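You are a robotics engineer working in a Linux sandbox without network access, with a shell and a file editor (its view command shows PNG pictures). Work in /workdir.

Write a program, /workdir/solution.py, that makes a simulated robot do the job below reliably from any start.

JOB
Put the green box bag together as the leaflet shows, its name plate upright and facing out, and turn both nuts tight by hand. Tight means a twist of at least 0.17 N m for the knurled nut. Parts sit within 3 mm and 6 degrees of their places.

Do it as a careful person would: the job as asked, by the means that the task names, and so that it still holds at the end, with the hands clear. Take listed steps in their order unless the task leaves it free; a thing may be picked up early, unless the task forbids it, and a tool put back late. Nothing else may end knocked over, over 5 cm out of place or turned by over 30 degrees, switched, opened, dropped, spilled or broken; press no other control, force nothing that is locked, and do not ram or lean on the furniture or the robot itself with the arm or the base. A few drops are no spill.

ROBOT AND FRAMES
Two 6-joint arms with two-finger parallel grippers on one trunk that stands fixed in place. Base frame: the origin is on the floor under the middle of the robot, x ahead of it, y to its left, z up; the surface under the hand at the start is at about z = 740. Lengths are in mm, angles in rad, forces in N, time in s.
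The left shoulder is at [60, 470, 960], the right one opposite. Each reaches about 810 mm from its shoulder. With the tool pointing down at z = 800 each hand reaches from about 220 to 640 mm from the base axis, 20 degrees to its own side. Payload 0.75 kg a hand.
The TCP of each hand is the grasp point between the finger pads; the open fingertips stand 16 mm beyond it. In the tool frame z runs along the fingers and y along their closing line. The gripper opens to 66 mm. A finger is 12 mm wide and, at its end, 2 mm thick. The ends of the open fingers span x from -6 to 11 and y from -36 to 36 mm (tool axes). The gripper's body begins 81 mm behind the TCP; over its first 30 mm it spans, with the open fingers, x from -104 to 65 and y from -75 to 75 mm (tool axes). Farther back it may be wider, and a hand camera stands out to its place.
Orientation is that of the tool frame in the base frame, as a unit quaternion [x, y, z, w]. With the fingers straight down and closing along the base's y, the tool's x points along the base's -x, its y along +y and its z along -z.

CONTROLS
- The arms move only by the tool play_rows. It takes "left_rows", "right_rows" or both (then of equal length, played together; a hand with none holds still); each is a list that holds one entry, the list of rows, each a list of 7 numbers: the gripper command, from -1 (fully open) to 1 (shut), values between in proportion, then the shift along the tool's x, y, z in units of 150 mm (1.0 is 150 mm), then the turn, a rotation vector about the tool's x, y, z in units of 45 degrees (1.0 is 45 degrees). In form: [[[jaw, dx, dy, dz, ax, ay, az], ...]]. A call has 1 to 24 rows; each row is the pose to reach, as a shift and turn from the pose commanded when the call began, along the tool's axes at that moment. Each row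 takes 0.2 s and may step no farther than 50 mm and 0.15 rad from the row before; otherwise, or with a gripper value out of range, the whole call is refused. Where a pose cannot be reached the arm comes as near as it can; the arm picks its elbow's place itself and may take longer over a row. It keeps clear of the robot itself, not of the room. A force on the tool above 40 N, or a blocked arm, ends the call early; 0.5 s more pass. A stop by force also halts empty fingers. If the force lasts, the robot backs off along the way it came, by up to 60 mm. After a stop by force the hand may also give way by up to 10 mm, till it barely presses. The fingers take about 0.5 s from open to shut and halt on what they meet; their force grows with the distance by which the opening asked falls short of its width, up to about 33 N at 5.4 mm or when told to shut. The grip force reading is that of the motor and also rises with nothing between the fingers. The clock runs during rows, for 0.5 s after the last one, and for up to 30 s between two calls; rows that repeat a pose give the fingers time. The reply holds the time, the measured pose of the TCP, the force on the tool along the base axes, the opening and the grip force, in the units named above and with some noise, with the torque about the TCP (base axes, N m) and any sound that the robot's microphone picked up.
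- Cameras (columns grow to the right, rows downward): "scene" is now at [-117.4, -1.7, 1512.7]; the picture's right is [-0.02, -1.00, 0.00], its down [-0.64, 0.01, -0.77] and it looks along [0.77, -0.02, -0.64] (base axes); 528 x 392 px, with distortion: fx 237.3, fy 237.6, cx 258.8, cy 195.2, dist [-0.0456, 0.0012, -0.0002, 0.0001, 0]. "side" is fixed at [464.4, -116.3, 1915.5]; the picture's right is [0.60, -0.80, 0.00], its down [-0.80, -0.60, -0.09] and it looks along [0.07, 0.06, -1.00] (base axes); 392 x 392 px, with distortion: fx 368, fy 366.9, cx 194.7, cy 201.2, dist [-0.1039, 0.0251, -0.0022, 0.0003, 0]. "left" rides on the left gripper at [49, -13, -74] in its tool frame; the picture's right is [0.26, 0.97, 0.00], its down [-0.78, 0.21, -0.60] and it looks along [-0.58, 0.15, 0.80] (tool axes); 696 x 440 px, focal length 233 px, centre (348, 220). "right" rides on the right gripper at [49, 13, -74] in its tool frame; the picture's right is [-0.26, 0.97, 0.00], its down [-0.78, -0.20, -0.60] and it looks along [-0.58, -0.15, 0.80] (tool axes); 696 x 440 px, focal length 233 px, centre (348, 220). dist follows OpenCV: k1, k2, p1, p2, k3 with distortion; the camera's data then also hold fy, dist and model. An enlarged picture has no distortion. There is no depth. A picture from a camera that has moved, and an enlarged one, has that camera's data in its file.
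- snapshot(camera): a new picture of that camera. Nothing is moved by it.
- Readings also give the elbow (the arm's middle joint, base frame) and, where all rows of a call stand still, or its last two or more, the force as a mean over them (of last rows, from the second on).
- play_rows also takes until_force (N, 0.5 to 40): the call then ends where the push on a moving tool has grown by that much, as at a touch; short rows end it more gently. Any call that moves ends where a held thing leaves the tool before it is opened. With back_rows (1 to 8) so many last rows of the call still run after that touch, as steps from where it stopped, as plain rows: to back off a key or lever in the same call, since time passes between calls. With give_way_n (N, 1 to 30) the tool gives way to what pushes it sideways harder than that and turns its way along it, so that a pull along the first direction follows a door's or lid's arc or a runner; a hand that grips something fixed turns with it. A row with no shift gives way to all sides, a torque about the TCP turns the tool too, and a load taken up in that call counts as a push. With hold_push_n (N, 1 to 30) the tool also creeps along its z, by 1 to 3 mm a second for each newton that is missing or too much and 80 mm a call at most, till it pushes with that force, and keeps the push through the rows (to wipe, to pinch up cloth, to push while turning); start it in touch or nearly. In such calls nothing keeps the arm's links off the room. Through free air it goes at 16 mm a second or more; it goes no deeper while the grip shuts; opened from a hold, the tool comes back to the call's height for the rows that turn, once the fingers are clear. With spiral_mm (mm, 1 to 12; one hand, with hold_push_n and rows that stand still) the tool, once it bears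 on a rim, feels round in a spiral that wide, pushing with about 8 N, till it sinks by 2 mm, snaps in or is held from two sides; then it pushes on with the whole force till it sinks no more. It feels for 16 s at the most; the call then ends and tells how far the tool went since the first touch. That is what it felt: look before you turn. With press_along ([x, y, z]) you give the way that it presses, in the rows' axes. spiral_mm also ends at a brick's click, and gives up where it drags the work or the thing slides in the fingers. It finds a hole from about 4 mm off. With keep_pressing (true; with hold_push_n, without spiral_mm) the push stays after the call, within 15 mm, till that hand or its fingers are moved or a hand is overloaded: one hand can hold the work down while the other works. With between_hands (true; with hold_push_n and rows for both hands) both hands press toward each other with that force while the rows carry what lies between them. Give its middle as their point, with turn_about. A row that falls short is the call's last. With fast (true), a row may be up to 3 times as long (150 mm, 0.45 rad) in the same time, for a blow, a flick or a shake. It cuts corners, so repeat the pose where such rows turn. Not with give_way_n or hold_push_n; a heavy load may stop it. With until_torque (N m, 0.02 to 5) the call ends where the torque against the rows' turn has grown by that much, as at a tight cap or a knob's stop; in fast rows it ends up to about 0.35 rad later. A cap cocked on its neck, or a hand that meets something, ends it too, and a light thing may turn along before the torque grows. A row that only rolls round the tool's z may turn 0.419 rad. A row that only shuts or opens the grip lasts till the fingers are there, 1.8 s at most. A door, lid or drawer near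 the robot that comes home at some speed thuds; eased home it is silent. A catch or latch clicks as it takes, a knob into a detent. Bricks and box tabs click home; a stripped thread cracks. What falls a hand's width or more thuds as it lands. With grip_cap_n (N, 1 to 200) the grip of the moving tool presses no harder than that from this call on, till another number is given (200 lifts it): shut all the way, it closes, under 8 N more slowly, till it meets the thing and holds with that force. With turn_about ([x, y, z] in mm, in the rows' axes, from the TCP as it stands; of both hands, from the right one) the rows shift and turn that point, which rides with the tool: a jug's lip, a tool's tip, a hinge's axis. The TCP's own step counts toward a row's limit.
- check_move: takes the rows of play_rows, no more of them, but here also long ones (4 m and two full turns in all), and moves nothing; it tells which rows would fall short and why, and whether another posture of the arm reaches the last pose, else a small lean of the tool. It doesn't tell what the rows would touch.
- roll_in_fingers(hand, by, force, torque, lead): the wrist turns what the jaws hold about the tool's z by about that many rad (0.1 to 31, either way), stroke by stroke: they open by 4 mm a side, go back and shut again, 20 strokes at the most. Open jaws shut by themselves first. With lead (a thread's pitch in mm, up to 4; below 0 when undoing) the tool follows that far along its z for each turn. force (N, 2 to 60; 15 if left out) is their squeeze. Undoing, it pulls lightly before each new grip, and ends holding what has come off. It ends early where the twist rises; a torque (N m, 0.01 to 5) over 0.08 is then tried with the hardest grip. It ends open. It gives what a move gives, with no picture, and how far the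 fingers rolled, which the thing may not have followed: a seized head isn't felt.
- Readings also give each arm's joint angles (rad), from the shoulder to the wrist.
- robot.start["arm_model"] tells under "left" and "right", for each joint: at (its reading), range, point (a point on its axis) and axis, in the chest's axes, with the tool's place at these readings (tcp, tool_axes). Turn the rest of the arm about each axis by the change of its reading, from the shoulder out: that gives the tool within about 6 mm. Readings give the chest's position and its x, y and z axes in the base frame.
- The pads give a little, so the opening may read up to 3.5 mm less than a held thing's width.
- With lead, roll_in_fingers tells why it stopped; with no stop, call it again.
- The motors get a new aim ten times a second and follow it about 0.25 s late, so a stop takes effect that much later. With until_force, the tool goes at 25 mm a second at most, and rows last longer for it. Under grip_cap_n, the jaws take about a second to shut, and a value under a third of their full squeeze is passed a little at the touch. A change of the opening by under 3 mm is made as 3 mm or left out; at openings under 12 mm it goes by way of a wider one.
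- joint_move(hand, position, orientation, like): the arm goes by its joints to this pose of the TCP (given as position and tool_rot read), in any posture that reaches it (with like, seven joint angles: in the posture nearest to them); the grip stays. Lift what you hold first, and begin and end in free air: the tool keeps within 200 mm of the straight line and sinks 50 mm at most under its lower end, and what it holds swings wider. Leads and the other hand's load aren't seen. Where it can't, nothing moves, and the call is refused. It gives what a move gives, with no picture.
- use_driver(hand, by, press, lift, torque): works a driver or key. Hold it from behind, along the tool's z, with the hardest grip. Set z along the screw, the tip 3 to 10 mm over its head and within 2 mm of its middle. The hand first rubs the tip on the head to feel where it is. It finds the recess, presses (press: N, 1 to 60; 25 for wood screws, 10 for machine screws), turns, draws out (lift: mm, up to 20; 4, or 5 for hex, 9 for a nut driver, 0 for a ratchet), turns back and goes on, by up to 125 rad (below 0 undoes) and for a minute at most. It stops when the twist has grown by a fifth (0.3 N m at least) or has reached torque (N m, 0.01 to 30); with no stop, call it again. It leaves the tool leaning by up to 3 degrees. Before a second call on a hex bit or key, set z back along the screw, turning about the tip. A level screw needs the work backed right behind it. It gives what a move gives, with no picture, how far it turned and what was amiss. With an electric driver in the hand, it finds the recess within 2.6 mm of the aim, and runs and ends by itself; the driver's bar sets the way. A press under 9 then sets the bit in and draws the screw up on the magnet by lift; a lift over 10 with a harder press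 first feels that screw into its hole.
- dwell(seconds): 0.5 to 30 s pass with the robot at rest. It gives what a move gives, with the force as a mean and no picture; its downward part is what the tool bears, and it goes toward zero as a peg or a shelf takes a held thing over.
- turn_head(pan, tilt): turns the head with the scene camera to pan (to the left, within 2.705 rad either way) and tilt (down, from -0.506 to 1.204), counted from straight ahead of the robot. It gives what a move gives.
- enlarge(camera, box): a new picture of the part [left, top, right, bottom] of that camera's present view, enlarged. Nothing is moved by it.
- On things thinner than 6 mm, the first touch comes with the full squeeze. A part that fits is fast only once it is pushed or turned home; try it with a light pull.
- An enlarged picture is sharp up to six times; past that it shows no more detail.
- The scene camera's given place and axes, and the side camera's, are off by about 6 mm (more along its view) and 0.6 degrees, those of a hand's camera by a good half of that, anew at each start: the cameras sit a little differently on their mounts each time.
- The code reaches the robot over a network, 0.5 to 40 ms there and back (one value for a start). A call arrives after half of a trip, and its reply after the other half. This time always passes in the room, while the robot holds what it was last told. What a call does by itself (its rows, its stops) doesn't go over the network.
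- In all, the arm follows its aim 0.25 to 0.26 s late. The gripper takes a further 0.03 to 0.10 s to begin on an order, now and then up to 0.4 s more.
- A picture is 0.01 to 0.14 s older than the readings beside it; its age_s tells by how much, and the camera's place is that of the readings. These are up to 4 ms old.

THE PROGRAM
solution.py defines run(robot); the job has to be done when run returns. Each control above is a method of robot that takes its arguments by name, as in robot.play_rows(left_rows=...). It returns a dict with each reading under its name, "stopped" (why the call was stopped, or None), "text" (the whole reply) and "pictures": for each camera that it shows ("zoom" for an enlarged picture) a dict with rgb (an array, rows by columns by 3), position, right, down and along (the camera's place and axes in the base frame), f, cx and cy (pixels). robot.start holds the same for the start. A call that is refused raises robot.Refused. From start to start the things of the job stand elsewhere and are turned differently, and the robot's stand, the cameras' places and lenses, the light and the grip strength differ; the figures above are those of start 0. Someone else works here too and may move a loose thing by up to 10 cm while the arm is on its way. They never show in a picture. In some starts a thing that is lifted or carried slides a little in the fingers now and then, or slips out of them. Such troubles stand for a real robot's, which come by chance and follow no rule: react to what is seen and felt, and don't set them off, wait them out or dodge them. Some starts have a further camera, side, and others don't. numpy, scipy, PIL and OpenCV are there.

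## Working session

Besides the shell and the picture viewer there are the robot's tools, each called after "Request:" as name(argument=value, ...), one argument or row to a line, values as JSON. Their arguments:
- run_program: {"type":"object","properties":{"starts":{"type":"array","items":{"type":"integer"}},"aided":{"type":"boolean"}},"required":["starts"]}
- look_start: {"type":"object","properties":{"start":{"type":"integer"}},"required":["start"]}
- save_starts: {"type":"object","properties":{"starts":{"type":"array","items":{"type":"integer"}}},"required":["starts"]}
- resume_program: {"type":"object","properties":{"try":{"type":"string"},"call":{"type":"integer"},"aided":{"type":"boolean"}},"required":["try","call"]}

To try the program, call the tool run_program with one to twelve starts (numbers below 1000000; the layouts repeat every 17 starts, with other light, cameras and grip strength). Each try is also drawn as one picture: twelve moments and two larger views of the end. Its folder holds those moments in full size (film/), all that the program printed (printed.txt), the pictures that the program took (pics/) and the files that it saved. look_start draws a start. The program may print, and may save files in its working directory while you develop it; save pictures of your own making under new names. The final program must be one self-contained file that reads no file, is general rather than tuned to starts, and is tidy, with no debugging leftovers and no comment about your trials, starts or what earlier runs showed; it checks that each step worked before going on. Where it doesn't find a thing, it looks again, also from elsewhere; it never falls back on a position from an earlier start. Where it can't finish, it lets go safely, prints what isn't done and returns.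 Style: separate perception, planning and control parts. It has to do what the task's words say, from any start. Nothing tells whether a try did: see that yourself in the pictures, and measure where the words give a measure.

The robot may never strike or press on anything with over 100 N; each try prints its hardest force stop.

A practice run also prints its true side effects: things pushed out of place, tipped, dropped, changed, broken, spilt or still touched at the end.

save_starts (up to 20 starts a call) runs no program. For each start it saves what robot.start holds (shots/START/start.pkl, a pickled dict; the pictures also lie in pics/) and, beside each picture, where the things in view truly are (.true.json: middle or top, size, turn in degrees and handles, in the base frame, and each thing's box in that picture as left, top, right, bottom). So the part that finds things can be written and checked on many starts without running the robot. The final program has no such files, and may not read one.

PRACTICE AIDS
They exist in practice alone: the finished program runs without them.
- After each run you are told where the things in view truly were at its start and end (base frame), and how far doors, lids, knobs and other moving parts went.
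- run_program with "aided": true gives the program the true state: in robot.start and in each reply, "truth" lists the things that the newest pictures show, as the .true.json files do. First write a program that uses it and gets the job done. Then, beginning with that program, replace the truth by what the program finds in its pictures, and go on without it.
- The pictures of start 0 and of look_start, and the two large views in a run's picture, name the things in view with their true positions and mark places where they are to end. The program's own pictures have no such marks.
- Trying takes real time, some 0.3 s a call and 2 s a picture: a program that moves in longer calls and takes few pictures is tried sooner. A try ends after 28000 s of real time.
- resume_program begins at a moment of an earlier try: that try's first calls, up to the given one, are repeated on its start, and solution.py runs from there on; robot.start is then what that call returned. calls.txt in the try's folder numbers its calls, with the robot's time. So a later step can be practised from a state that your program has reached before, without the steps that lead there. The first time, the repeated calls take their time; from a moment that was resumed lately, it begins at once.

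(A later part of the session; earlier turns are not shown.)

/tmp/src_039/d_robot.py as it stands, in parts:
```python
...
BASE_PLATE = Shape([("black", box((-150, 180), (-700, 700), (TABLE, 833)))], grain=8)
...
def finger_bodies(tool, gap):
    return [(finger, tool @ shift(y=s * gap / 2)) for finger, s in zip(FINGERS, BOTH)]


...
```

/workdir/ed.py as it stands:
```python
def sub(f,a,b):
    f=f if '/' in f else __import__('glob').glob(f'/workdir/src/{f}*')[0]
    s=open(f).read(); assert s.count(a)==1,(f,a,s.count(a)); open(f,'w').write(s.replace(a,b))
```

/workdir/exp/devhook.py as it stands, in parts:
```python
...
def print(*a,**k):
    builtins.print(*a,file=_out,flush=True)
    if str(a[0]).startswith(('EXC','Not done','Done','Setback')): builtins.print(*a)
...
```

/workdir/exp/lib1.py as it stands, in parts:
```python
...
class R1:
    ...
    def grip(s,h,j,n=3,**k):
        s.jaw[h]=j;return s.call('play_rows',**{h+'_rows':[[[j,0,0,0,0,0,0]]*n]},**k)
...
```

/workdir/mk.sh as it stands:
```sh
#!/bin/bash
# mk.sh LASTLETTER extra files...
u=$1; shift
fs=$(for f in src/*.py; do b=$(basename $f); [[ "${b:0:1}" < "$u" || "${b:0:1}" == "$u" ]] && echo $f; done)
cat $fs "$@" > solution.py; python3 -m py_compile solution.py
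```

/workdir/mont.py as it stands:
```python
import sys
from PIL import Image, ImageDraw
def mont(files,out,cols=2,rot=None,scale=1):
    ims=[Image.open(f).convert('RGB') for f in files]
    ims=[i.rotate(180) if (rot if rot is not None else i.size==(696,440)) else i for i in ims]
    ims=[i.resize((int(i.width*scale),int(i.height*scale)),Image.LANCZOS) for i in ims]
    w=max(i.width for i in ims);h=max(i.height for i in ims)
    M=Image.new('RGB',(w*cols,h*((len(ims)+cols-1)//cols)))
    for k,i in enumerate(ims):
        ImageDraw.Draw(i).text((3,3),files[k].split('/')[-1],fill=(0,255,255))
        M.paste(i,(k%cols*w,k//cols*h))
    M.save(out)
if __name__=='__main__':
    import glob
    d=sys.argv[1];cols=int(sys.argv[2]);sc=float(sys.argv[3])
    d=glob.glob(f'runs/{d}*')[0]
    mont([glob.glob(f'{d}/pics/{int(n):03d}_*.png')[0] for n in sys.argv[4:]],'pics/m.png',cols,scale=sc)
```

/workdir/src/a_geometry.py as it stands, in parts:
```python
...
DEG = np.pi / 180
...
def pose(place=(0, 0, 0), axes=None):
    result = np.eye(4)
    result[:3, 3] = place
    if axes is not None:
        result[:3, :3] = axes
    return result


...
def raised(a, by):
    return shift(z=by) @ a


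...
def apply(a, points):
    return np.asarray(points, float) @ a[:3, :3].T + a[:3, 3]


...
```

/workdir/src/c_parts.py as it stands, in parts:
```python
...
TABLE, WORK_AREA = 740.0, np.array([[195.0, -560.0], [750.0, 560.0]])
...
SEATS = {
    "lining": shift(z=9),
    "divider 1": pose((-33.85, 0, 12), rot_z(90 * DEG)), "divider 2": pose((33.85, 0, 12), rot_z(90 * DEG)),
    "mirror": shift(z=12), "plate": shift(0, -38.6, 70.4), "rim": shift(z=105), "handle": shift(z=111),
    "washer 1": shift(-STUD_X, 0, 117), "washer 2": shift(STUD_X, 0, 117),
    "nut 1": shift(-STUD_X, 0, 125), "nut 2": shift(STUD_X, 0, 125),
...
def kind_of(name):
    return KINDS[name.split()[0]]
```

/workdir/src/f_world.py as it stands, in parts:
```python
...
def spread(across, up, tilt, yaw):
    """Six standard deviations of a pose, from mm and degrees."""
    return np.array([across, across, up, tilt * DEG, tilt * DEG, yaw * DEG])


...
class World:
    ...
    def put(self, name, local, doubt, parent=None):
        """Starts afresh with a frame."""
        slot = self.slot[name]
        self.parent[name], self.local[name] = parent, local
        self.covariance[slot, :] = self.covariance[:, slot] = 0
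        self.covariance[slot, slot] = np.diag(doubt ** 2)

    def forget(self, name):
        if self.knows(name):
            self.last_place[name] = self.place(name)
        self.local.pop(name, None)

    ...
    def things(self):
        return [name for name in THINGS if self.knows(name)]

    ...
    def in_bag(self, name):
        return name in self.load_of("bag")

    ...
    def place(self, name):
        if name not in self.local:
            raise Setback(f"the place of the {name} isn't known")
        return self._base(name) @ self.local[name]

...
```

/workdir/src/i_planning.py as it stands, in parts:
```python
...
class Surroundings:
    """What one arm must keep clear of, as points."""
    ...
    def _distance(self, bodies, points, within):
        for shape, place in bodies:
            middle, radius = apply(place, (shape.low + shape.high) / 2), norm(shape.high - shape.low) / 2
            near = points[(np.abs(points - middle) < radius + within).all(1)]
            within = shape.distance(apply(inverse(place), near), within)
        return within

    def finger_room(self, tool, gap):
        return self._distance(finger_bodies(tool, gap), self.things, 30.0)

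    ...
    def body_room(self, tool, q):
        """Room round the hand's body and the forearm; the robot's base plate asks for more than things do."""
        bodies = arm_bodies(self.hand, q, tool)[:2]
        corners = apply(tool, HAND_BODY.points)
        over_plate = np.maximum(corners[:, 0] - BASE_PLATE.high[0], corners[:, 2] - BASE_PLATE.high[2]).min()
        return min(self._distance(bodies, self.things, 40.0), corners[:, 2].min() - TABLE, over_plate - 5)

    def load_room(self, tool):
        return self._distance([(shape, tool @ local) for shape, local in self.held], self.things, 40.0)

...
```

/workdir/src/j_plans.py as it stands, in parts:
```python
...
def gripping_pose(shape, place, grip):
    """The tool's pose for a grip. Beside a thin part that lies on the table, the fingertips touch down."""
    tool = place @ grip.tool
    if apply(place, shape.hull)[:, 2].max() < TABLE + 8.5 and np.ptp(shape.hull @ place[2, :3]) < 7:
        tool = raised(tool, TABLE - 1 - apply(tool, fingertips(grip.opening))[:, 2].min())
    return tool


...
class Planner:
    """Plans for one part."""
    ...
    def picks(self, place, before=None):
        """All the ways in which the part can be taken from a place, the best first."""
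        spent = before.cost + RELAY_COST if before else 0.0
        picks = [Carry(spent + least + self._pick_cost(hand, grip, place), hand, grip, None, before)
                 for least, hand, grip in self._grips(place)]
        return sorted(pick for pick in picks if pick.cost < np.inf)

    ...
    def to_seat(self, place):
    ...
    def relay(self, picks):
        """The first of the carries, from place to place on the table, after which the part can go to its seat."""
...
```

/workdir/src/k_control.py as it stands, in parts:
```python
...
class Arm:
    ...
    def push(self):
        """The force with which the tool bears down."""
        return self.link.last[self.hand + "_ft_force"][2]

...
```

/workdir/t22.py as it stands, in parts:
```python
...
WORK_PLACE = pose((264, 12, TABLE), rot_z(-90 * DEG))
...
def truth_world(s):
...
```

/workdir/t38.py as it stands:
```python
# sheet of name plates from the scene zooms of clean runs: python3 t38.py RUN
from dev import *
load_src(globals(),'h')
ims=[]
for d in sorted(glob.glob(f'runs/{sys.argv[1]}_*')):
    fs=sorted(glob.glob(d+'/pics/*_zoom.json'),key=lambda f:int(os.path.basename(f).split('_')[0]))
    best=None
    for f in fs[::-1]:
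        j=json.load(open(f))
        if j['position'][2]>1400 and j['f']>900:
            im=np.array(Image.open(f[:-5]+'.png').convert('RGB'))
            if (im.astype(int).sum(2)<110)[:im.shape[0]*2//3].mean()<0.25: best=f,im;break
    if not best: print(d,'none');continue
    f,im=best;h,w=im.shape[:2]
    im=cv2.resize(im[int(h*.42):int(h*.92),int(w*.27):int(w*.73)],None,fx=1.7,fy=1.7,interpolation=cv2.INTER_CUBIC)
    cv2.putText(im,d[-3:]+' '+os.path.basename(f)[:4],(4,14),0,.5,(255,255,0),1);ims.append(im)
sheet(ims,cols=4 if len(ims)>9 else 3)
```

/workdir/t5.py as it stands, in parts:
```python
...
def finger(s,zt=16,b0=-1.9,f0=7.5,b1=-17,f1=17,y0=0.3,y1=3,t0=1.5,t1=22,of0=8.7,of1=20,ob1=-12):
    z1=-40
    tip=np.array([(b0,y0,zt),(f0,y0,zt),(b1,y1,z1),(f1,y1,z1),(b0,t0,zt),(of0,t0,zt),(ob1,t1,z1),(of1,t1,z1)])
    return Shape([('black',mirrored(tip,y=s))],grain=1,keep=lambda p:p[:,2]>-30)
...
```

View /workdir/pics/m.png

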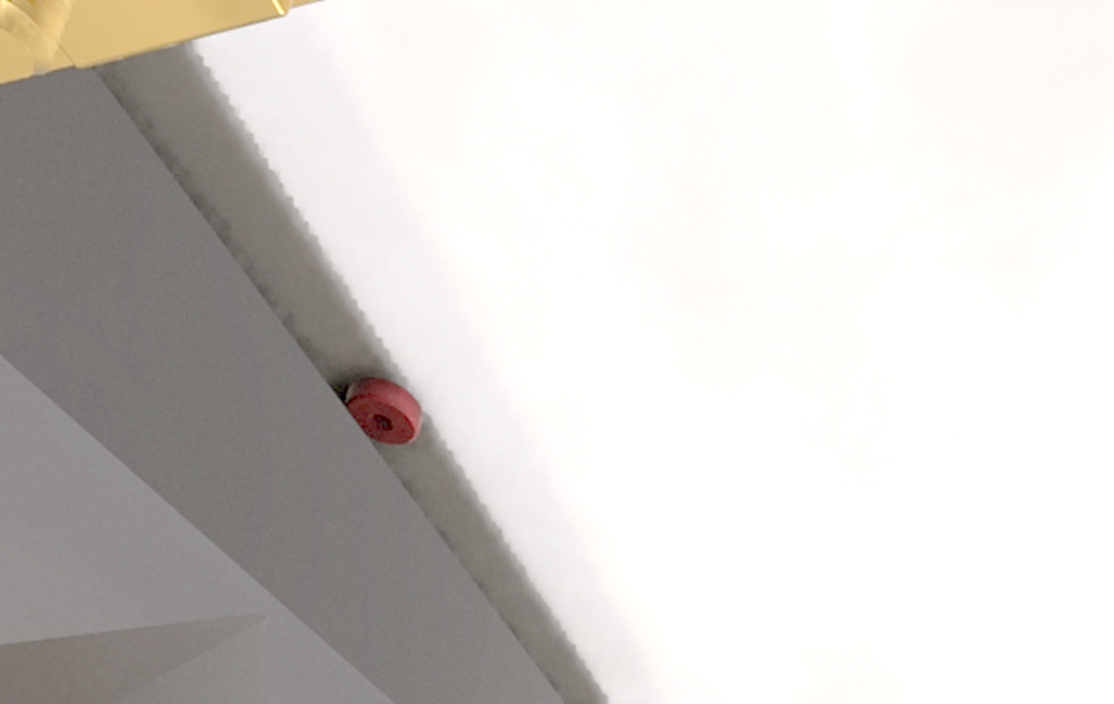

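```bash
cd /workdir && cat t25.py | head -40; cat exp/droplab.py | head -40; cat res.py; ls runs | tail -30 | tr '\n' ' '
```

```text
# Monte-Carlo: lying poses -> can the planner get the part to its seat?
from t22 import *
rng=np.random.default_rng(int(sys.argv[1]));names=sys.argv[3:];N=int(sys.argv[2])
order=list(SEATS)
for n in names:
  n=n.replace('_',' ');kind=kind_of(n)
  for k in range(N):
    s=rng.integers(17);w=truth_world(s);start=w.place(n) if w.knows(n) else pose((450,-300,TABLE));w.local['bag']=WORK_PLACE
    for m in order[:order.index(n)]: w.put(m,SEATS[m],spread(1,1,1,1),'bag')
    for m in w.things():
        if m in SEATS and m!=n and not w.in_bag(m) and in_work_place(m,w.place(m)): w.forget(m)
    w.put(n,start,spread(1,1,1,1));P=Planner(w,n)
    rests=[r@a for r in kind.rests[(1 if n[:3] in('div','mir','pla') else 0):] for a in kind.alike]
    while True:
        f=rng.uniform(0,1);at=start[:3,3]*f+seat_of(w,n)[:3,3]*(1-f)+rng.normal(size=3)*40;at[2]=TABLE
        r=rng.integers(len(rests));pl=pose(at,rot_z(rng.uniform(0,6.3)))@pose(-apply(rests[r],kind.shape.middle)*[1,1,0])@rests[r]
        pts=apply(pl,kind.shape.cloud)
        if P.room_at(pl)>0.5 and pts[:,0].min()>185 and not P.around['left'].cuts_in(pts[::5]): break
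    w.put(n,pl,spread(1,1,1,1));t=time.time();out=[];room=P.room_at(pl)
    for hop in range(4):
        P=Planner(w,n);c=P.to_seat(w.place(n))
        if c.hand: out.append('SEAT '+d(c));break
        pk=P.picks(w.place(n))
        if not pk: out.append('NOPICK');break
        c=P.relay(pk)
        if not c.hand: out.append('NOPLACE');break
        g=c.goal;rs=[r_@a for r_ in kind.rests for a in kind.alike];rest=max(rs,key=lambda r_:r_[2,:3]@g[2,:3])
        ax=np.cross(g[:3,:3]@rest[2,:3],UP);fin=on_table(kind.shape,pose(g[:3,3],turn(unit(ax)*np.arcsin(min(norm(ax),1)))@g[:3,:3]))
        out.append(f"{d(c)}{c.grip.pinch.frame[:3,3].astype(int)}>{g[:2,3].astype(int)} tilt {tilt_of(g)/DEG:.0f}/{tilt_of(fin)/DEG:.0f}");w.put(n,fin,spread(1,1,1,1))
    print(n,'L',s,at[:2].astype(int),f'tilt {tilt_of(pl)/DEG:.0f} room {room:.0f} {time.time()-t:.0f}s',' | '.join(out),flush=True)

import random
def drop_on_way(hand,goal,frac):
    arm=hand.arm
    cmds=arm._commands(arm._paced(Surroundings(arm.world,arm.hand).route(goal,arm.gap),30))
    k=max(1,int(frac*len(cmds)));first=max(0,k-12)
    if first: arm._play(cmds[:first])
    part=cmds[first:k+2];rows=arm._rows(part);jaw=1-2*min(arm.gap+9,WIDEST)/WIDEST
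    for r in rows[arm.hand+'_rows'][0][k-1-first:]: r[0]=jaw
    arm.opening=min(arm.gap+9,WIDEST)
    arm.link.call('play_rows',**rows);arm.command=part[-1]
    at=arm.world.tool_at(arm.hand,cmds[k-1])@arm.world.relative(arm.hand,hand.part)
    print('DROP',hand.part,f'{k}/{len(cmds)}',at[:3,3]-[0,0,TABLE])
    return at
TRUE={'lining':'bag lining','divider':'divider','mirror':'mirror panel','plate':'name plate','rim':'bag rim','handle':'handle','washer':'washer','nut':'nut'}
def lab(robot):
    job=Job(robot);w=job.world;e=job.eyes
    job.persist(job.survey);job.persist(job.bring_bag)
    for f in FITS.values(): f.hosts=('bag',)
    rng=random.Random(int(abs(w.place('holder')[0,3])*100))
    for name in ('mirror','plate','divider 1','divider 2','nut 1','nut 2','washer 1','washer 2','rim','handle','lining'):
        try:
            e.review_table()
            if not w.knows(name): print('SKIP',name);continue
            pl=job._planner(name);carry=pl.to_seat(w.place(name))
            if not carry.hand:
                p=pl._feasible_picks(w.place(name))
                if not p: print('SKIP2',name);continue
                carry=Carry(0,p[0][1],p[0][2],np.eye(4))
            hand=job._take(name,carry)
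            goal=hand.tool_for(raised(seat_of(w,name),fit_of(name).entry+20)@carry.goal)
            if room_in_joints(w.joints_for(hand.name,goal))<0: goal=pose((330,150*SIDE[hand.name],hand.arm.tool[2,3]),hand.arm.tool[:3,:3])
            at=drop_on_way(hand,goal,rng.uniform(0,0.85))
            w.forget(name);hand.release(hand.arm.opening);hand.arm.rise(60);hand.arm.open_to(WIDEST);hand.park()
            c0=Tap.N
            for ys in ((-20, 520), (-520, 20)): e.picture("scene", np.vstack([box((215, 750), ys, (TABLE,)), box((720,), ys, (TABLE + 90,))]), 0)
            T=[t for r in LOG[-2:] for t in r[2].get('truth',[]) if TRUE[name.split()[0]] in t['name']]
            t=min(T,key=lambda t:norm(np.array(t['centre'][:2])-at[:2,3]));c=np.array(t['centre'])
            print('LIES',name,c-[0,0,TABLE],t['yaw'],'tilt',t['tilt'],t['foot_top_z'],'moved',round(norm(c[:2]-at[:2,3])),'call',c0)
            r=max(t['size'])/2+10;pts=c+box((-r,r),(-r,r),(0,))
# res.py RUN tag|call|idN [until] [files]: builds a solution that resumes there
import sys,pickle,base64,zlib,subprocess
from dev import *
d=pickle.load(open(rundir(sys.argv[1])+'/dev.pkl','rb'));k=sys.argv[2]
if k.startswith('id'):
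    load_src(globals(),'m');I=d['ids'][int(k[2:])];S=[s for s in d['states'] if s['call']<=I['call']][-1]
    w=World(np.eye(4));w.restore(I['snap']);L=Link.__new__(Link);L.world=w;w.joints=dict(S['joints']);w.gap=dict(S['gap'])
    L._read([r for n,a,r in d['log'][:I['call']+1] if 'left_joint angles' in r][-1])
    S.update(call=I['call'],snap=I['snap'],joints=w.joints,gap=w.gap,arms={h:(HOME[h],66.,*v[2:]) for h,v in S['arms'].items()})
else: S=[s for s in d['states'] if (s['call']>=int(k) if k.isdigit() else s['tag']==k)][0]
S['until']=sys.argv[3] if len(sys.argv)>3 else 'nut 2'
open('exp/resume.py','w').write('import zlib,base64\nRESUME=pickle.loads(zlib.decompress(base64.b64decode(%r)))\n'%base64.b64encode(zlib.compress(pickle.dumps(S))))
subprocess.run('./mk.sh m exp/devhook.py '+' '.join(sys.argv[4:])+' exp/resume.py',shell=True);print(rundir(sys.argv[1]),'call',S['call'],S['tag'])
041_start205 041_start206 041_start207 041_start208 041_start209 041_start210 041_start211 042_start201 043_start201 044_start201 045_start201 046_start103 047_start201 048_start103 049_start103 050_start202 050_start209 050_start3 051_start300 051_start301 051_start302 051_start303 051_start304 051_start305 051_start306 051_start307 051_start308 051_start309 051_start310 051_start311 
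```

```bash
cd /workdir && python3 mont.py 051_start305 2 0.8 501 544 550 557
```

```text
(no output)
```

View /workdir/pics/m.png

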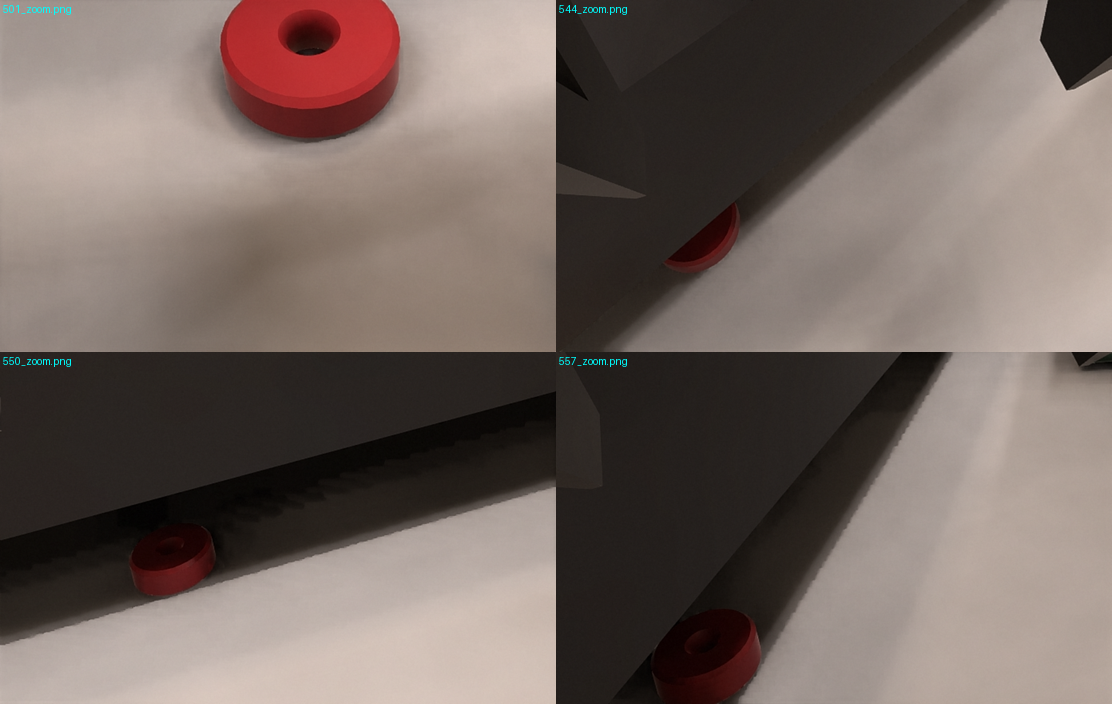

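```bash
cd /workdir && cat > t40.py <<'EOF'
# small parts close to the base: can the planner get them to their seat?
from t22 import *
order=list(SEATS)
for n in ('washer 2','nut 1'):
  kind=kind_of(n)
  for y in (-330,-220,-150,150,230,330):
    out=[]
    for x in (175,182,188,194,200,210):
      w=truth_world(0);w.local['bag']=WORK_PLACE
      for m in order[:order.index(n)]: w.put(m,SEATS[m],spread(1,1,1,1),'bag')
      for m in w.things():
        if m in SEATS and m!=n and not w.in_bag(m): w.forget(m)
      w.put(n,pose((x,y,TABLE)),spread(1,1,1,1));P=Planner(w,n);c=P.to_seat(w.place(n));pk=P.picks(w.place(n))
      c=c if c.hand else (P.relay(pk) if pk else c)
      if c.hand:
        tool=gripping_pose(kind.shape,w.place(n),c.grip)
        edge=np.array([(180,yy,zz) for yy in range(-450,450,2) for zz in range(774,834,3)],float)
        room=min(Surroundings(w,c.hand)._distance(finger_bodies(raised(tool,h),g),edge,40) for h,g in ((0,c.grip.opening),(32,25)))
        out.append(f"{x}:{c.hand[0]} l{c.grip.lean/DEG:.0f} n{len(pk)} r{room:.0f}")
      else: out.append(f"{x}:NONE"+(' push' if P.push(w.place(n))[0] else ''))
    print(n,y,' | '.join(out),flush=True)
EOF
timeout 550 python3 t40.py
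```

```text
washer 2 -330 175:r l35 n6 r-4 | 182:r l30 n10 r-2 | 188:r l30 n12 r2 | 194:r l25 n16 r7 | 200:r l30 n22 r12 | 210:r l15 n33 r18
washer 2 -220 175:r l35 n9 r-4 | 182:r l30 n17 r-2 | 188:r l35 n19 r1 | 194:r l30 n25 r7 | 200:r l30 n29 r12 | 210:r l20 n38 r22
washer 2 -150 175:NONE | 182:NONE | 188:NONE | 194:r l50 n1 r1 | 200:r l50 n1 r6 | 210:r l50 n1 r12
washer 2 150 175:NONE | 182:NONE | 188:NONE | 194:NONE | 200:NONE | 210:NONE
washer 2 230 175:l l35 n9 r-4 | 182:l l35 n13 r-2 | 188:l l35 n14 r1 | 194:l l30 n18 r7 | 200:l l30 n21 r12 | 210:l l25 n29 r23
washer 2 330 175:l l35 n6 r-4 | 182:l l30 n10 r-2 | 188:l l30 n12 r2 | 194:l l35 n16 r6 | 200:l l30 n22 r12 | 210:l l25 n33 r23
nut 1 -330 175:r l20 n17 r-13 | 182:r l20 n25 r-12 | 188:r l25 n32 r2 | 194:r l25 n35 r7 | 200:r l30 n43 r12 | 210:r l25 n61 r23
nut 1 -220 175:r l20 n26 r-13 | 182:r l20 n41 r-12 | 188:r l20 n48 r-12 | 194:r l30 n54 r7 | 200:r l30 n60 r12 | 210:r l25 n71 r23
nut 1 -150 175:NONE | 182:NONE | 188:NONE | 194:r l40 n1 r2 | 200:r l45 n2 r7 | 210:r l45 n2 r14
nut 1 150 175:NONE | 182:NONE | 188:NONE | 194:NONE | 200:NONE | 210:NONE
nut 1 230 175:l l20 n26 r-13 | 182:l l20 n32 r-12 | 188:l l20 n36 r-12 | 194:l l30 n40 r7 | 200:l l30 n45 r12 | 210:l l25 n55 r23
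nut 1 330 175:l l20 n17 r-13 | 182:l l20 n25 r-12 | 188:l l25 n32 r2 | 194:l l25 n35 r7 | 200:l l25 n43 r12 | 210:l l20 n61 r22
```

```bash
cd /workdir && cat > e1.py <<'EOF'
from ed import sub
sub('i','''class Surroundings:
    """What one arm''','''def room_at_base(points):
    """How far the nearest of some points is in front of the robot's base plate, or above it."""
    return np.maximum(points[:, 0] - BASE_PLATE.high[0], points[:, 2] - BASE_PLATE.high[2]).min()


class Surroundings:
    """What one arm''')
sub('i','''        return self._distance(finger_bodies(tool, gap), self.things, 30.0)
''','''        fingers = finger_bodies(tool, gap)
        corners = np.vstack([apply(place, finger.hull) for finger, place in fingers])
        return min(self._distance(fingers, self.things, 30.0), room_at_base(corners))
''')
sub('i','''        over_plate = np.maximum(corners[:, 0] - BASE_PLATE.high[0], corners[:, 2] - BASE_PLATE.high[2]).min()
        return min(self._distance(bodies, self.things, 40.0), corners[:, 2].min() - TABLE, over_plate - 5)
''','''        return min(self._distance(bodies, self.things, 40.0), corners[:, 2].min() - TABLE, room_at_base(corners) - 5)
''')
sub('i','''        over_plate = np.maximum(points[:, 0] - BASE_PLATE.high[0], points[:, 2] - BASE_PLATE.high[2]).min()
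        return min(self.finger_room(tool, gap), self.body_room(tool, q), self.load_room(tool), over_plate,
''','''        return min(self.finger_room(tool, gap), self.body_room(tool, q), self.load_room(tool), room_at_base(points),
''')
EOF
python3 e1.py && sed -i 's/(175,182,188,194,200,210)/(182,188,191,194,200,210)/; s/(-330,-220,-150,150,230,330)/(-330,-220,-170,190,330)/' t40.py && timeout 550 python3 t40.py
```

```text
washer 2 -330 182:NONE | 188:NONE | 191:r l30 n7 r4 | 194:r l25 n7 r7 | 200:r l30 n20 r12 | 210:r l15 n33 r18
washer 2 -220 182:NONE | 188:NONE | 191:r l30 n10 r4 | 194:r l30 n10 r7 | 200:r l30 n28 r12 | 210:r l20 n38 r22
washer 2 -170 182:NONE | 188:NONE | 191:NONE | 194:NONE | 200:r l45 n3 r7 | 210:r l35 n8 r12
washer 2 190 182:NONE | 188:NONE | 191:NONE | 194:NONE | 200:l l50 n1 r6 | 210:l l35 n6 r12
washer 2 330 182:NONE | 188:NONE | 191:l l35 n7 r4 | 194:l l35 n7 r6 | 200:l l30 n20 r12 | 210:l l25 n33 r23
nut 1 -330 182:NONE | 188:r l45 n2 r3 | 191:r l25 n12 r4 | 194:r l25 n18 r7 | 200:r l30 n37 r12 | 210:r l25 n57 r23
nut 1 -220 182:NONE | 188:r l50 n5 r3 | 191:r l35 n17 r4 | 194:r l30 n27 r7 | 200:r l30 n53 r12 | 210:r l25 n66 r23
nut 1 -170 182:NONE | 188:NONE | 191:NONE | 194:r l45 n3 r5 | 200:r l45 n9 r7 | 210:r l30 n16 r7
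nut 1 190 182:NONE | 188:NONE | 191:NONE | 194:NONE | 200:l l45 n4 r7 | 210:l l35 n11 r12
nut 1 330 182:NONE | 188:l l45 n2 r3 | 191:l l25 n12 r4 | 194:l l25 n18 r7 | 200:l l25 n37 r12 | 210:l l20 n57 r22
```

```bash
cd /workdir; ./mk.sh m exp/devhook.py; cat log.sh
```

```text
#!/bin/bash
# log.sh RUN [from-pattern] : compact log without measurements
f=$(ls -d runs/$1*|head -1)/log.txt
grep -v "^   m" $f | grep -v "^ *[~^]*$" | cut -c1-${2:-170} | sed -E 's/ +/ /g'
```

Request:
run_program(
  starts=[400,401,402,403,404,405,406,407,408,409,410,411],
)

```text
start 400: the program ran to its end; ended at 1785 s after 1051 calls; force stops 0; side effects: none; picture: runs/052_start400/film.png
truly, at the start (base frame, mm): bag lining middle [583.0, 89.0, 788.0], turned 88.0 degrees; divider middle [485.0, 336.0, 791.0], turned -86.0 degrees; divider middle [490.0, 268.0, 791.0], turned -86.0 degrees; mirror panel middle [495.0, 196.0, 790.0], turned -86.0 degrees; name plate middle [500.0, 128.0, 762.0], turned -86.0 degrees; bag rim middle [410.0, -346.0, 757.0], turned -98.0 degrees; bag handle middle [644.0, -423.0, 776.0], turned -163.0 degrees; leather washer middle [633.0, -89.0, 744.0], turned -86.0 degrees; leather washer middle [390.0, -173.0, 744.0], turned 104.0 degrees; knurled nut middle [333.0, 175.0, 751.0], turned 145.0 degrees; knurled nut middle [419.0, 167.0, 751.0], turned 116.0 degrees; box bag middle [466.0, -100.0, 807.0], turned -90.0 degrees; panel holder middle [492.0, 234.0, 752.0], turned -86.0 degrees; rim rest middle [410.0, -346.0, 747.0], turned -98.0 degrees
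truly, at the end (base frame, mm): bag lining middle [263.0, 3.0, 797.0], turned 86.0 degrees; divider middle [266.0, 37.0, 798.0], turned -4.0 degrees; divider middle [261.0, -31.0, 798.0], turned -4.0 degrees; mirror panel middle [263.0, 3.0, 797.0], turned -94.0 degrees; name plate middle [225.0, 5.0, 826.0], turned -94.0 degrees; bag rim middle [264.0, 3.0, 847.0], turned -94.0 degrees; bag handle middle [263.0, 2.0, 886.0], turned -94.0 degrees; leather washer middle [270.0, 97.0, 860.0], turned -81.0 degrees; leather washer middle [257.0, -93.0, 860.0], turned -77.0 degrees; knurled nut middle [270.0, 97.0, 876.0], turned 138.0 degrees; knurled nut middle [257.0, -92.0, 876.0], turned -92.0 degrees
Done: the bag is put together, and both nuts are tight

start 401: the program ran to its end; ended at 1751 s after 997 calls; force stops 0; side effects: none; picture: runs/052_start401/film.png
truly, at the start (base frame, mm): bag lining middle [644.0, 156.0, 788.0], turned -78.0 degrees; divider middle [536.0, 372.0, 791.0], turned -104.0 degrees; divider middle [519.0, 306.0, 791.0], turned -104.0 degrees; mirror panel middle [501.0, 236.0, 790.0], turned -104.0 degrees; name plate middle [484.0, 170.0, 762.0], turned -104.0 degrees; bag rim middle [518.0, -327.0, 757.0], turned -98.0 degrees; bag handle middle [679.0, -148.0, 776.0], turned -104.0 degrees; leather washer middle [319.0, -112.0, 744.0], turned -81.0 degrees; leather washer middle [390.0, -217.0, 744.0], turned 101.0 degrees; knurled nut middle [397.0, 160.0, 751.0], turned -116.0 degrees; knurled nut middle [281.0, 201.0, 751.0], turned 102.0 degrees; box bag middle [516.0, -50.0, 807.0], turned -90.0 degrees; rim rest middle [518.0, -327.0, 747.0], turned -98.0 degrees; panel holder middle [511.0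, 273.0, 752.0], turned -104.0 degrees
truly, at the end (base frame, mm): bag lining middle [250.0, -3.0, 796.0], turned -93.0 degrees; divider middle [252.0, 31.0, 798.0], turned -3.0 degrees; divider middle [249.0, -38.0, 798.0], turned -3.0 degrees; mirror panel middle [251.0, -3.0, 797.0], turned -93.0 degrees; name plate middle [213.0, -1.0, 825.0], turned -93.0 degrees; bag rim middle [250.0, -2.0, 847.0], turned 87.0 degrees; bag handle middle [250.0, -3.0, 886.0], turned 87.0 degrees; leather washer middle [255.0, 92.0, 860.0], turned -22.0 degrees; leather washer middle [245.0, -97.0, 860.0], turned -70.0 degrees; knurled nut middle [246.0, -98.0, 876.0], turned -140.0 degrees; knurled nut middle [255.0, 92.0, 875.0], turned -84.0 degrees
Setback: the left hand doesn't see the washer 1
Done: the bag is put together, and both nuts are tight

start 402: the program ran to its end; ended at 1035 s after 428 calls; force stops 0; side effects: none; picture: runs/052_start402/film.png
truly, at the start (base frame, mm): bag lining middle [684.0, 226.0, 788.0], turned -148.0 degrees; divider middle [513.0, 377.0, 791.0], turned -82.0 degrees; divider middle [522.0, 309.0, 791.0], turned -82.0 degrees; mirror panel middle [531.0, 238.0, 790.0], turned -82.0 degrees; name plate middle [540.0, 171.0, 762.0], turned -82.0 degrees; bag rim middle [540.0, -338.0, 757.0], turned -96.0 degrees; bag handle middle [710.0, -345.0, 776.0], turned -108.0 degrees; leather washer middle [655.0, -116.0, 744.0], turned 101.0 degrees; leather washer middle [288.0, -291.0, 744.0], turned -151.0 degrees; knurled nut middle [332.0, 84.0, 751.0], turned 61.0 degrees; knurled nut middle [324.0, 281.0, 751.0], turned 122.0 degrees; box bag middle [516.0, -50.0, 807.0], turned -90.0 degrees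; panel holder middle [526.0, 276.0, 752.0], turned -82.0 degrees; rim rest middle [540.0, -338.0, 747.0], turned -96.0 degrees
truly, at the end (base frame, mm): bag lining middle [783.0, 232.0, 788.0], turned -149.0 degrees; divider middle [513.0, 377.0, 791.0], turned -82.0 degrees; divider middle [522.0, 309.0, 791.0], turned -82.0 degrees; mirror panel middle [531.0, 238.0, 790.0], turned -82.0 degrees; name plate middle [540.0, 171.0, 762.0], turned -82.0 degrees; bag rim middle [540.0, -338.0, 757.0], turned -96.0 degrees; bag handle middle [710.0, -345.0, 776.0], turned -108.0 degrees; leather washer middle [655.0, -116.0, 744.0], turned 101.0 degrees; leather washer middle [288.0, -291.0, 744.0], turned -151.0 degrees; knurled nut middle [334.0, -246.0, 751.0], turned -134.0 degrees; knurled nut middle [324.0, 281.0, 751.0], turned 122.0 degrees
Setback: the left hand doesn't see the lining
Setback: no hand gets at the lining
Setback: no hand gets at the lining
Setback: no hand gets at the lining
Setback: no hand gets at the lining
Setback: no hand gets at the lining
Setback: no hand gets at the lining
Not done: fit the lining, fit the divider 1, fit the divider 2, fit the mirror, fit the plate, fit the rim, fit the handle, fit the washer 1, fit the washer 2, fit the nut 1, fit the nut 2, tighten the nut 1, tighten the nut 2

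start 403: the program ran to its end; ended at 2194 s after 1208 calls; force stops 0; side effects: none; picture: runs/052_start403/film.png
truly, at the start (base frame, mm): bag lining middle [593.0, 220.0, 788.0], turned 95.0 degrees; divider middle [442.0, 419.0, 791.0], turned -75.0 degrees; divider middle [459.0, 353.0, 791.0], turned -75.0 degrees; mirror panel middle [478.0, 283.0, 790.0], turned -75.0 degrees; name plate middle [495.0, 218.0, 762.0], turned -75.0 degrees; bag rim middle [459.0, -258.0, 757.0], turned -72.0 degrees; bag handle middle [641.0, -137.0, 776.0], turned -86.0 degrees; leather washer middle [294.0, -25.0, 744.0], turned -69.0 degrees; leather washer middle [621.0, 94.0, 744.0], turned -77.0 degrees; knurled nut middle [376.0, 138.0, 751.0], turned -100.0 degrees; knurled nut middle [374.0, 199.0, 751.0], turned -119.0 degrees; box bag middle [466.0, 50.0, 807.0], turned -90.0 degrees; rim rest middle [459.0, -258.0, 747.0], turned -72.0 degrees; panel holder middle [468.0, 320.0, 752.0], turned -75.0 degrees
truly, at the end (base frame, mm): bag lining middle [270.0, 8.0, 797.0], turned -91.0 degrees; divider middle [271.0, 42.0, 798.0], turned 0.0 degrees; divider middle [270.0, -26.0, 798.0], turned -1.0 degrees; mirror panel middle [271.0, 7.0, 797.0], turned -91.0 degrees; name plate middle [231.0, 9.0, 825.0], turned -91.0 degrees; bag rim middle [269.0, 9.0, 847.0], turned -90.0 degrees; bag handle middle [269.0, 8.0, 886.0], turned -90.0 degrees; leather washer middle [269.0, -87.0, 860.0], turned -73.0 degrees; knurled nut middle [268.0, -86.0, 876.0], turned 21.0 degrees; knurled nut middle [270.0, 104.0, 875.0], turned -130.0 degrees
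Setback: the left arm was stopped: stopped in row 6 (left hand): the held thing left the tool; the commanded pose is now the measured one
Setback: the lining can't be lined up with its place
Done: the bag is put together, and both nuts are tight

start 404: the program ran to its end; ended at 1709 s after 927 calls; force stops 0; side effects: none; picture: runs/052_start404/film.png
truly, at the start (base frame, mm): bag lining middle [309.0, 310.0, 788.0], turned -3.0 degrees; divider middle [575.0, 312.0, 791.0], turned -70.0 degrees; divider middle [599.0, 248.0, 791.0], turned -70.0 degrees; mirror panel middle [624.0, 181.0, 790.0], turned -70.0 degrees; name plate middle [648.0, 117.0, 762.0], turned -70.0 degrees; bag rim middle [552.0, -357.0, 757.0], turned -87.0 degrees; bag handle middle [651.0, -321.0, 776.0], turned -87.0 degrees; leather washer middle [444.0, -82.0, 744.0], turned -18.0 degrees; leather washer middle [434.0, -185.0, 744.0], turned -55.0 degrees; knurled nut middle [453.0, 103.0, 751.0], turned -84.0 degrees; knurled nut middle [233.0, 137.0, 751.0], turned 117.0 degrees; box bag middle [516.0, -50.0, 807.0], turned -90.0 degrees; rim rest middle [552.0, -357.0, 747.0], turned -87.0 degrees
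truly, at the end (base frame, mm): bag lining middle [262.0, 15.0, 797.0], turned -94.0 degrees; divider middle [265.0, 49.0, 798.0], turned -4.0 degrees; divider middle [260.0, -19.0, 798.0], turned -4.0 degrees; mirror panel middle [262.0, 14.0, 797.0], turned -94.0 degrees; name plate middle [225.0, 18.0, 825.0], turned -94.0 degrees; bag rim middle [263.0, 17.0, 847.0], turned 86.0 degrees; bag handle middle [262.0, 16.0, 887.0], turned 86.0 degrees; leather washer middle [269.0, 110.0, 860.0], turned -49.0 degrees; leather washer middle [256.0, -79.0, 860.0], turned 126.0 degrees; knurled nut middle [269.0, 111.0, 876.0], turned -48.0 degrees; knurled nut middle [256.0, -79.0, 876.0], turned 43.0 degrees
Setback: the plate isn't held the way that was planned
Setback: the plate isn't held the way that was planned
Done: the bag is put together, and both nuts are tight

start 405: the program ran to its end; ended at 1731 s after 1031 calls; force stops 0; side effects: none; picture: runs/052_start405/film.png
truly, at the start (base frame, mm): bag lining middle [671.0, 135.0, 788.0], turned -54.0 degrees; divider middle [620.0, 475.0, 791.0], turned -101.0 degrees; divider middle [607.0, 408.0, 791.0], turned -101.0 degrees; mirror panel middle [593.0, 337.0, 790.0], turned -101.0 degrees; name plate middle [580.0, 271.0, 762.0], turned -101.0 degrees; bag rim middle [665.0, -121.0, 757.0], turned -71.0 degrees; bag handle middle [493.0, -237.0, 776.0], turned 59.0 degrees; leather washer middle [427.0, -32.0, 744.0], turned 15.0 degrees; leather washer middle [327.0, -136.0, 744.0], turned -129.0 degrees; knurled nut middle [365.0, 130.0, 751.0], turned 74.0 degrees; knurled nut middle [434.0, 414.0, 751.0], turned -30.0 degrees; box bag middle [516.0, 50.0, 807.0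], turned -90.0 degrees; panel holder middle [600.0, 375.0, 752.0], turned -101.0 degrees
truly, at the end (base frame, mm): bag lining middle [260.0, 6.0, 797.0], turned -94.0 degrees; divider middle [263.0, 41.0, 798.0], turned -4.0 degrees; divider middle [258.0, -28.0, 798.0], turned -4.0 degrees; mirror panel middle [261.0, 7.0, 797.0], turned -94.0 degrees; name plate middle [222.0, 9.0, 826.0], turned -94.0 degrees; bag rim middle [260.0, 7.0, 847.0], turned 86.0 degrees; bag handle middle [259.0, 6.0, 886.0], turned 86.0 degrees; leather washer middle [253.0, -89.0, 860.0], turned 65.0 degrees; leather washer middle [266.0, 101.0, 860.0], turned -132.0 degrees; knurled nut middle [254.0, -88.0, 876.0], turned -108.0 degrees; knurled nut middle [266.0, 101.0, 876.0], turned -47.0 degrees
Setback: the left arm was stopped: stopped in row 5 (left hand): the held thing left the tool; the commanded pose is now the measured one
Done: the bag is put together, and both nuts are tight

start 406: the program ran to its end; ended at 1622 s after 922 calls; force stops 0; side effects: none; picture: runs/052_start406/film.png
truly, at the start (base frame, mm): bag lining middle [662.0, 196.0, 788.0], turned -114.0 degrees; divider middle [522.0, 273.0, 791.0], turned -89.0 degrees; divider middle [523.0, 205.0, 791.0], turned -89.0 degrees; mirror panel middle [524.0, 133.0, 790.0], turned -89.0 degrees; name plate middle [525.0, 65.0, 762.0], turned -89.0 degrees; bag rim middle [527.0, -430.0, 757.0], turned -101.0 degrees; bag handle middle [719.0, -292.0, 776.0], turned 95.0 degrees; leather washer middle [415.0, -333.0, 744.0], turned 83.0 degrees; leather washer middle [622.0, -272.0, 744.0], turned 6.0 degrees; knurled nut middle [384.0, 9.0, 751.0], turned -146.0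 degrees; knurled nut middle [447.0, 30.0, 751.0], turned 64.0 degrees; box bag middle [516.0, -150.0, 807.0], turned -90.0 degrees; peg board middle [500.0, 935.0, 747.0], turned -90.0 degrees; rim rest middle [527.0, -430.0, 747.0], turned -101.0 degrees; panel holder middle [523.0, 171.0, 752.0], turned -89.0 degrees
truly, at the end (base frame, mm): bag lining middle [263.0, 8.0, 797.0], turned 86.0 degrees; divider middle [265.0, 43.0, 798.0], turned -4.0 degrees; divider middle [261.0, -25.0, 798.0], turned -4.0 degrees; mirror panel middle [262.0, 9.0, 797.0], turned -94.0 degrees; name plate middle [226.0, 10.0, 825.0], turned -94.0 degrees; bag rim middle [264.0, 8.0, 847.0], turned -93.0 degrees; bag handle middle [263.0, 7.0, 887.0], turned -94.0 degrees; leather washer middle [257.0, -87.0, 860.0], turned -95.0 degrees; leather washer middle [269.0, 102.0, 860.0], turned 16.0 degrees; knurled nut middle [258.0, -87.0, 876.0], turned 65.0 degrees; knurled nut middle [269.0, 103.0, 876.0], turned -70.0 degrees
Done: the bag is put together, and both nuts are tight

start 407: the program ran to its end; ended at 1815 s after 967 calls; force stops 0; side effects: none; picture: runs/052_start407/film.png
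truly, at the start (base frame, mm): bag lining middle [606.0, 202.0, 788.0], turned 175.0 degrees; divider middle [414.0, 399.0, 791.0], turned -75.0 degrees; divider middle [432.0, 334.0, 791.0], turned -75.0 degrees; mirror panel middle [451.0, 264.0, 790.0], turned -75.0 degrees; name plate middle [469.0, 199.0, 762.0], turned -75.0 degrees; bag rim middle [489.0, -264.0, 757.0], turned -97.0 degrees; bag handle middle [631.0, -224.0, 776.0], turned -76.0 degrees; leather washer middle [583.0, 71.0, 744.0], turned -107.0 degrees; leather washer middle [231.0, -323.0, 744.0], turned 149.0 degrees; knurled nut middle [224.0, 231.0, 751.0], turned -65.0 degrees; knurled nut middle [333.0, 264.0, 751.0], turned -82.0 degrees; box bag middle [466.0, 0.0, 807.0], turned -90.0 degrees; panel holder middle [441.0, 301.0, 752.0], turned -75.0 degrees; rim rest middle [489.0, -264.0, 747.0], turned -97.0 degrees
truly, at the end (base frame, mm): bag lining middle [258.0, 10.0, 797.0], turned -90.0 degrees; divider middle [259.0, 45.0, 798.0], turned 0.0 degrees; divider middle [258.0, -24.0, 798.0], turned 0.0 degrees; mirror panel middle [259.0, 10.0, 797.0], turned -90.0 degrees; name plate middle [220.0, 11.0, 825.0], turned -91.0 degrees; bag rim middle [258.0, 11.0, 847.0], turned -91.0 degrees; bag handle middle [257.0, 10.0, 887.0], turned 89.0 degrees; leather washer middle [259.0, 105.0, 860.0], turned -166.0 degrees; leather washer middle [257.0, -85.0, 860.0], turned -175.0 degrees; knurled nut middle [259.0, 106.0, 876.0], turned -17.0 degrees; knurled nut middle [257.0, -84.0, 876.0], turned -81.0 degrees
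Setback: the right arm was stopped: stopped in row 17 (right hand): the held thing left the tool; the commanded pose is now the measured one
Setback: the left arm was stopped: stopped in row 17 (left hand): the held thing left the tool; the commanded pose is now the measured one
Done: the bag is put together, and both nuts are tight

start 408: the program ran to its end; ended at 1721 s after 1019 calls; force stops 0; side effects: none; picture: runs/052_start408/film.png
truly, at the start (base frame, mm): bag lining middle [601.0, 64.0, 788.0], turned 71.0 degrees; divider middle [478.0, 379.0, 791.0], turned -86.0 degrees; divider middle [483.0, 311.0, 791.0], turned -86.0 degrees; mirror panel middle [489.0, 239.0, 790.0], turned -86.0 degrees; name plate middle [494.0, 171.0, 762.0], turned -86.0 degrees; bag rim middle [503.0, -300.0, 757.0], turned -75.0 degrees; bag handle middle [678.0, -349.0, 776.0], turned 79.0 degrees; leather washer middle [564.0, -83.0, 744.0], turned -166.0 degrees; leather washer middle [387.0, -253.0, 744.0], turned 99.0 degrees; knurled nut middle [414.0, 168.0, 751.0], turned 87.0 degrees; knurled nut middle [387.0, 238.0, 751.0], turned 168.0 degrees; box bag middle [466.0, -50.0, 807.0], turned -90.0 degrees; panel holder middle [486.0, 277.0, 752.0], turned -86.0 degrees; rim rest middle [503.0, -300.0, 747.0], turned -75.0 degrees
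truly, at the end (base frame, mm): bag lining middle [257.0, 1.0, 797.0], turned -93.0 degrees; divider middle [259.0, 35.0, 798.0], turned -3.0 degrees; divider middle [256.0, -33.0, 798.0], turned -3.0 degrees; mirror panel middle [258.0, 0.0, 797.0], turned -93.0 degrees; name plate middle [219.0, 3.0, 826.0], turned -93.0 degrees; bag rim middle [256.0, 2.0, 847.0], turned -93.0 degrees; bag handle middle [257.0, 2.0, 886.0], turned -93.0 degrees; leather washer middle [262.0, 97.0, 860.0], turned 163.0 degrees; leather washer middle [252.0, -93.0, 860.0], turned -83.0 degrees; knurled nut middle [252.0, -93.0, 876.0], turned -128.0 degrees; knurled nut middle [262.0, 96.0, 876.0], turned 156.0 degrees
Done: the bag is put together, and both nuts are tight

start 409: the program ran to its end; ended at 1609 s after 918 calls; force stops 0; side effects: none; picture: runs/052_start409/film.png
truly, at the start (base frame, mm): bag lining middle [583.0, 115.0, 788.0], turned -83.0 degrees; divider middle [475.0, 372.0, 791.0], turned -100.0 degrees; divider middle [462.0, 305.0, 791.0], turned -100.0 degrees; mirror panel middle [449.0, 234.0, 790.0], turned -100.0 degrees; name plate middle [437.0, 167.0, 762.0], turned -100.0 degrees; bag rim middle [448.0, -338.0, 757.0], turned -90.0 degrees; bag handle middle [596.0, -384.0, 776.0], turned -54.0 degrees; leather washer middle [280.0, -220.0, 744.0], turned -94.0 degrees; leather washer middle [655.0, -175.0, 744.0], turned -83.0 degrees; knurled nut middle [329.0, 106.0, 751.0], turned -43.0 degrees; knurled nut middle [254.0, 134.0, 751.0], turned 4.0 degrees; box bag middle [466.0, -50.0, 807.0], turned -90.0 degrees; panel holder middle [456.0, 272.0, 752.0], turned -100.0 degrees; rim rest middle [448.0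, -338.0, 747.0], turned -90.0 degrees
truly, at the end (base frame, mm): bag lining middle [266.0, 6.0, 797.0], turned -94.0 degrees; divider middle [269.0, 40.0, 798.0], turned -4.0 degrees; divider middle [264.0, -29.0, 798.0], turned -4.0 degrees; mirror panel middle [266.0, 5.0, 797.0], turned -94.0 degrees; name plate middle [228.0, 8.0, 825.0], turned -94.0 degrees; bag rim middle [266.0, 6.0, 847.0], turned -94.0 degrees; bag handle middle [265.0, 6.0, 886.0], turned -94.0 degrees; leather washer middle [258.0, -89.0, 860.0], turned -2.0 degrees; leather washer middle [273.0, 101.0, 860.0], turned -61.0 degrees; knurled nut middle [273.0, 101.0, 876.0], turned -29.0 degrees; knurled nut middle [259.0, -89.0, 876.0], turned -134.0 degrees
Setback: the right hand doesn't see the nut 2
Done: the bag is put together, and both nuts are tight

start 410: the program ran to its end; ended at 1558 s after 923 calls; force stops 0; side effects: none; picture: runs/052_start410/film.png
truly, at the start (base frame, mm): bag lining middle [588.0, 159.0, 788.0], turned 85.0 degrees; divider middle [457.0, 359.0, 791.0], turned -93.0 degrees; divider middle [454.0, 291.0, 791.0], turned -93.0 degrees; mirror panel middle [451.0, 219.0, 790.0], turned -93.0 degrees; name plate middle [448.0, 151.0, 762.0], turned -93.0 degrees; bag rim middle [414.0, -318.0, 757.0], turned -67.0 degrees; bag handle middle [654.0, -138.0, 776.0], turned 94.0 degrees; leather washer middle [533.0, -350.0, 744.0], turned -54.0 degrees; leather washer middle [620.0, -328.0, 744.0], turned 160.0 degrees; knurled nut middle [383.0, -4.0, 751.0], turned -18.0 degrees; knurled nut middle [343.0, 98.0, 751.0], turned -4.0 degrees; box bag middle [466.0, -50.0, 807.0], turned -90.0 degrees; panel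 holder middle [453.0, 257.0, 752.0], turned -93.0 degrees; rim rest middle [414.0, -318.0, 747.0], turned -67.0 degrees
truly, at the end (base frame, mm): bag lining middle [245.0, 16.0, 797.0], turned -93.0 degrees; divider middle [246.0, 50.0, 798.0], turned -3.0 degrees; divider middle [243.0, -18.0, 798.0], turned -3.0 degrees; mirror panel middle [245.0, 16.0, 797.0], turned -93.0 degrees; name plate middle [208.0, 18.0, 826.0], turned -93.0 degrees; bag rim middle [246.0, 17.0, 847.0], turned 87.0 degrees; bag handle middle [245.0, 17.0, 886.0], turned -93.0 degrees; leather washer middle [241.0, -78.0, 860.0], turned 129.0 degrees; leather washer middle [250.0, 112.0, 860.0], turned -146.0 degrees; knurled nut middle [241.0, -78.0, 876.0], turned 3.0 degrees; knurled nut middle [250.0, 111.0, 876.0], turned -26.0 degrees
Setback: the left hand doesn't see the lining
Done: the bag is put together, and both nuts are tight

start 411: the program ran to its end; ended at 1855 s after 1069 calls; force stops 0; side effects: none; picture: runs/052_start411/film.png
truly, at the start (base frame, mm): bag lining middle [599.0, 172.0, 788.0], turned 144.0 degrees; divider middle [393.0, 278.0, 791.0], turned -83.0 degrees; divider middle [401.0, 211.0, 791.0], turned -83.0 degrees; mirror panel middle [410.0, 140.0, 790.0], turned -83.0 degrees; name plate middle [419.0, 72.0, 762.0], turned -83.0 degrees; bag rim middle [416.0, -352.0, 757.0], turned -104.0 degrees; bag handle middle [563.0, -286.0, 776.0], turned -86.0 degrees; leather washer middle [622.0, -232.0, 744.0], turned 41.0 degrees; leather washer middle [319.0, -195.0, 744.0], turned 73.0 degrees; knurled nut middle [263.0, -13.0, 751.0], turned 49.0 degrees; knurled nut middle [317.0, 200.0, 751.0],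 turned 123.0 degrees; box bag middle [466.0, -100.0, 807.0], turned -90.0 degrees; rim rest middle [416.0, -352.0, 747.0], turned -104.0 degrees; panel holder middle [406.0, 177.0, 752.0], turned -83.0 degrees
truly, at the end (base frame, mm): bag lining middle [259.0, -2.0, 797.0], turned 89.0 degrees; divider middle [259.0, 32.0, 798.0], turned -1.0 degrees; divider middle [258.0, -37.0, 798.0], turned -1.0 degrees; mirror panel middle [259.0, -3.0, 797.0], turned -91.0 degrees; name plate middle [221.0, -2.0, 826.0], turned -91.0 degrees; bag rim middle [260.0, -2.0, 847.0], turned -91.0 degrees; bag handle middle [259.0, -3.0, 886.0], turned -91.0 degrees; leather washer middle [257.0, -98.0, 860.0], turned 129.0 degrees; leather washer middle [262.0, 92.0, 860.0], turned -83.0 degrees; knurled nut middle [261.0, 92.0, 876.0], turned 28.0 degrees; knurled nut middle [257.0, -97.0, 876.0], turned -156.0 degrees
Done: the bag is put together, and both nuts are tight
```

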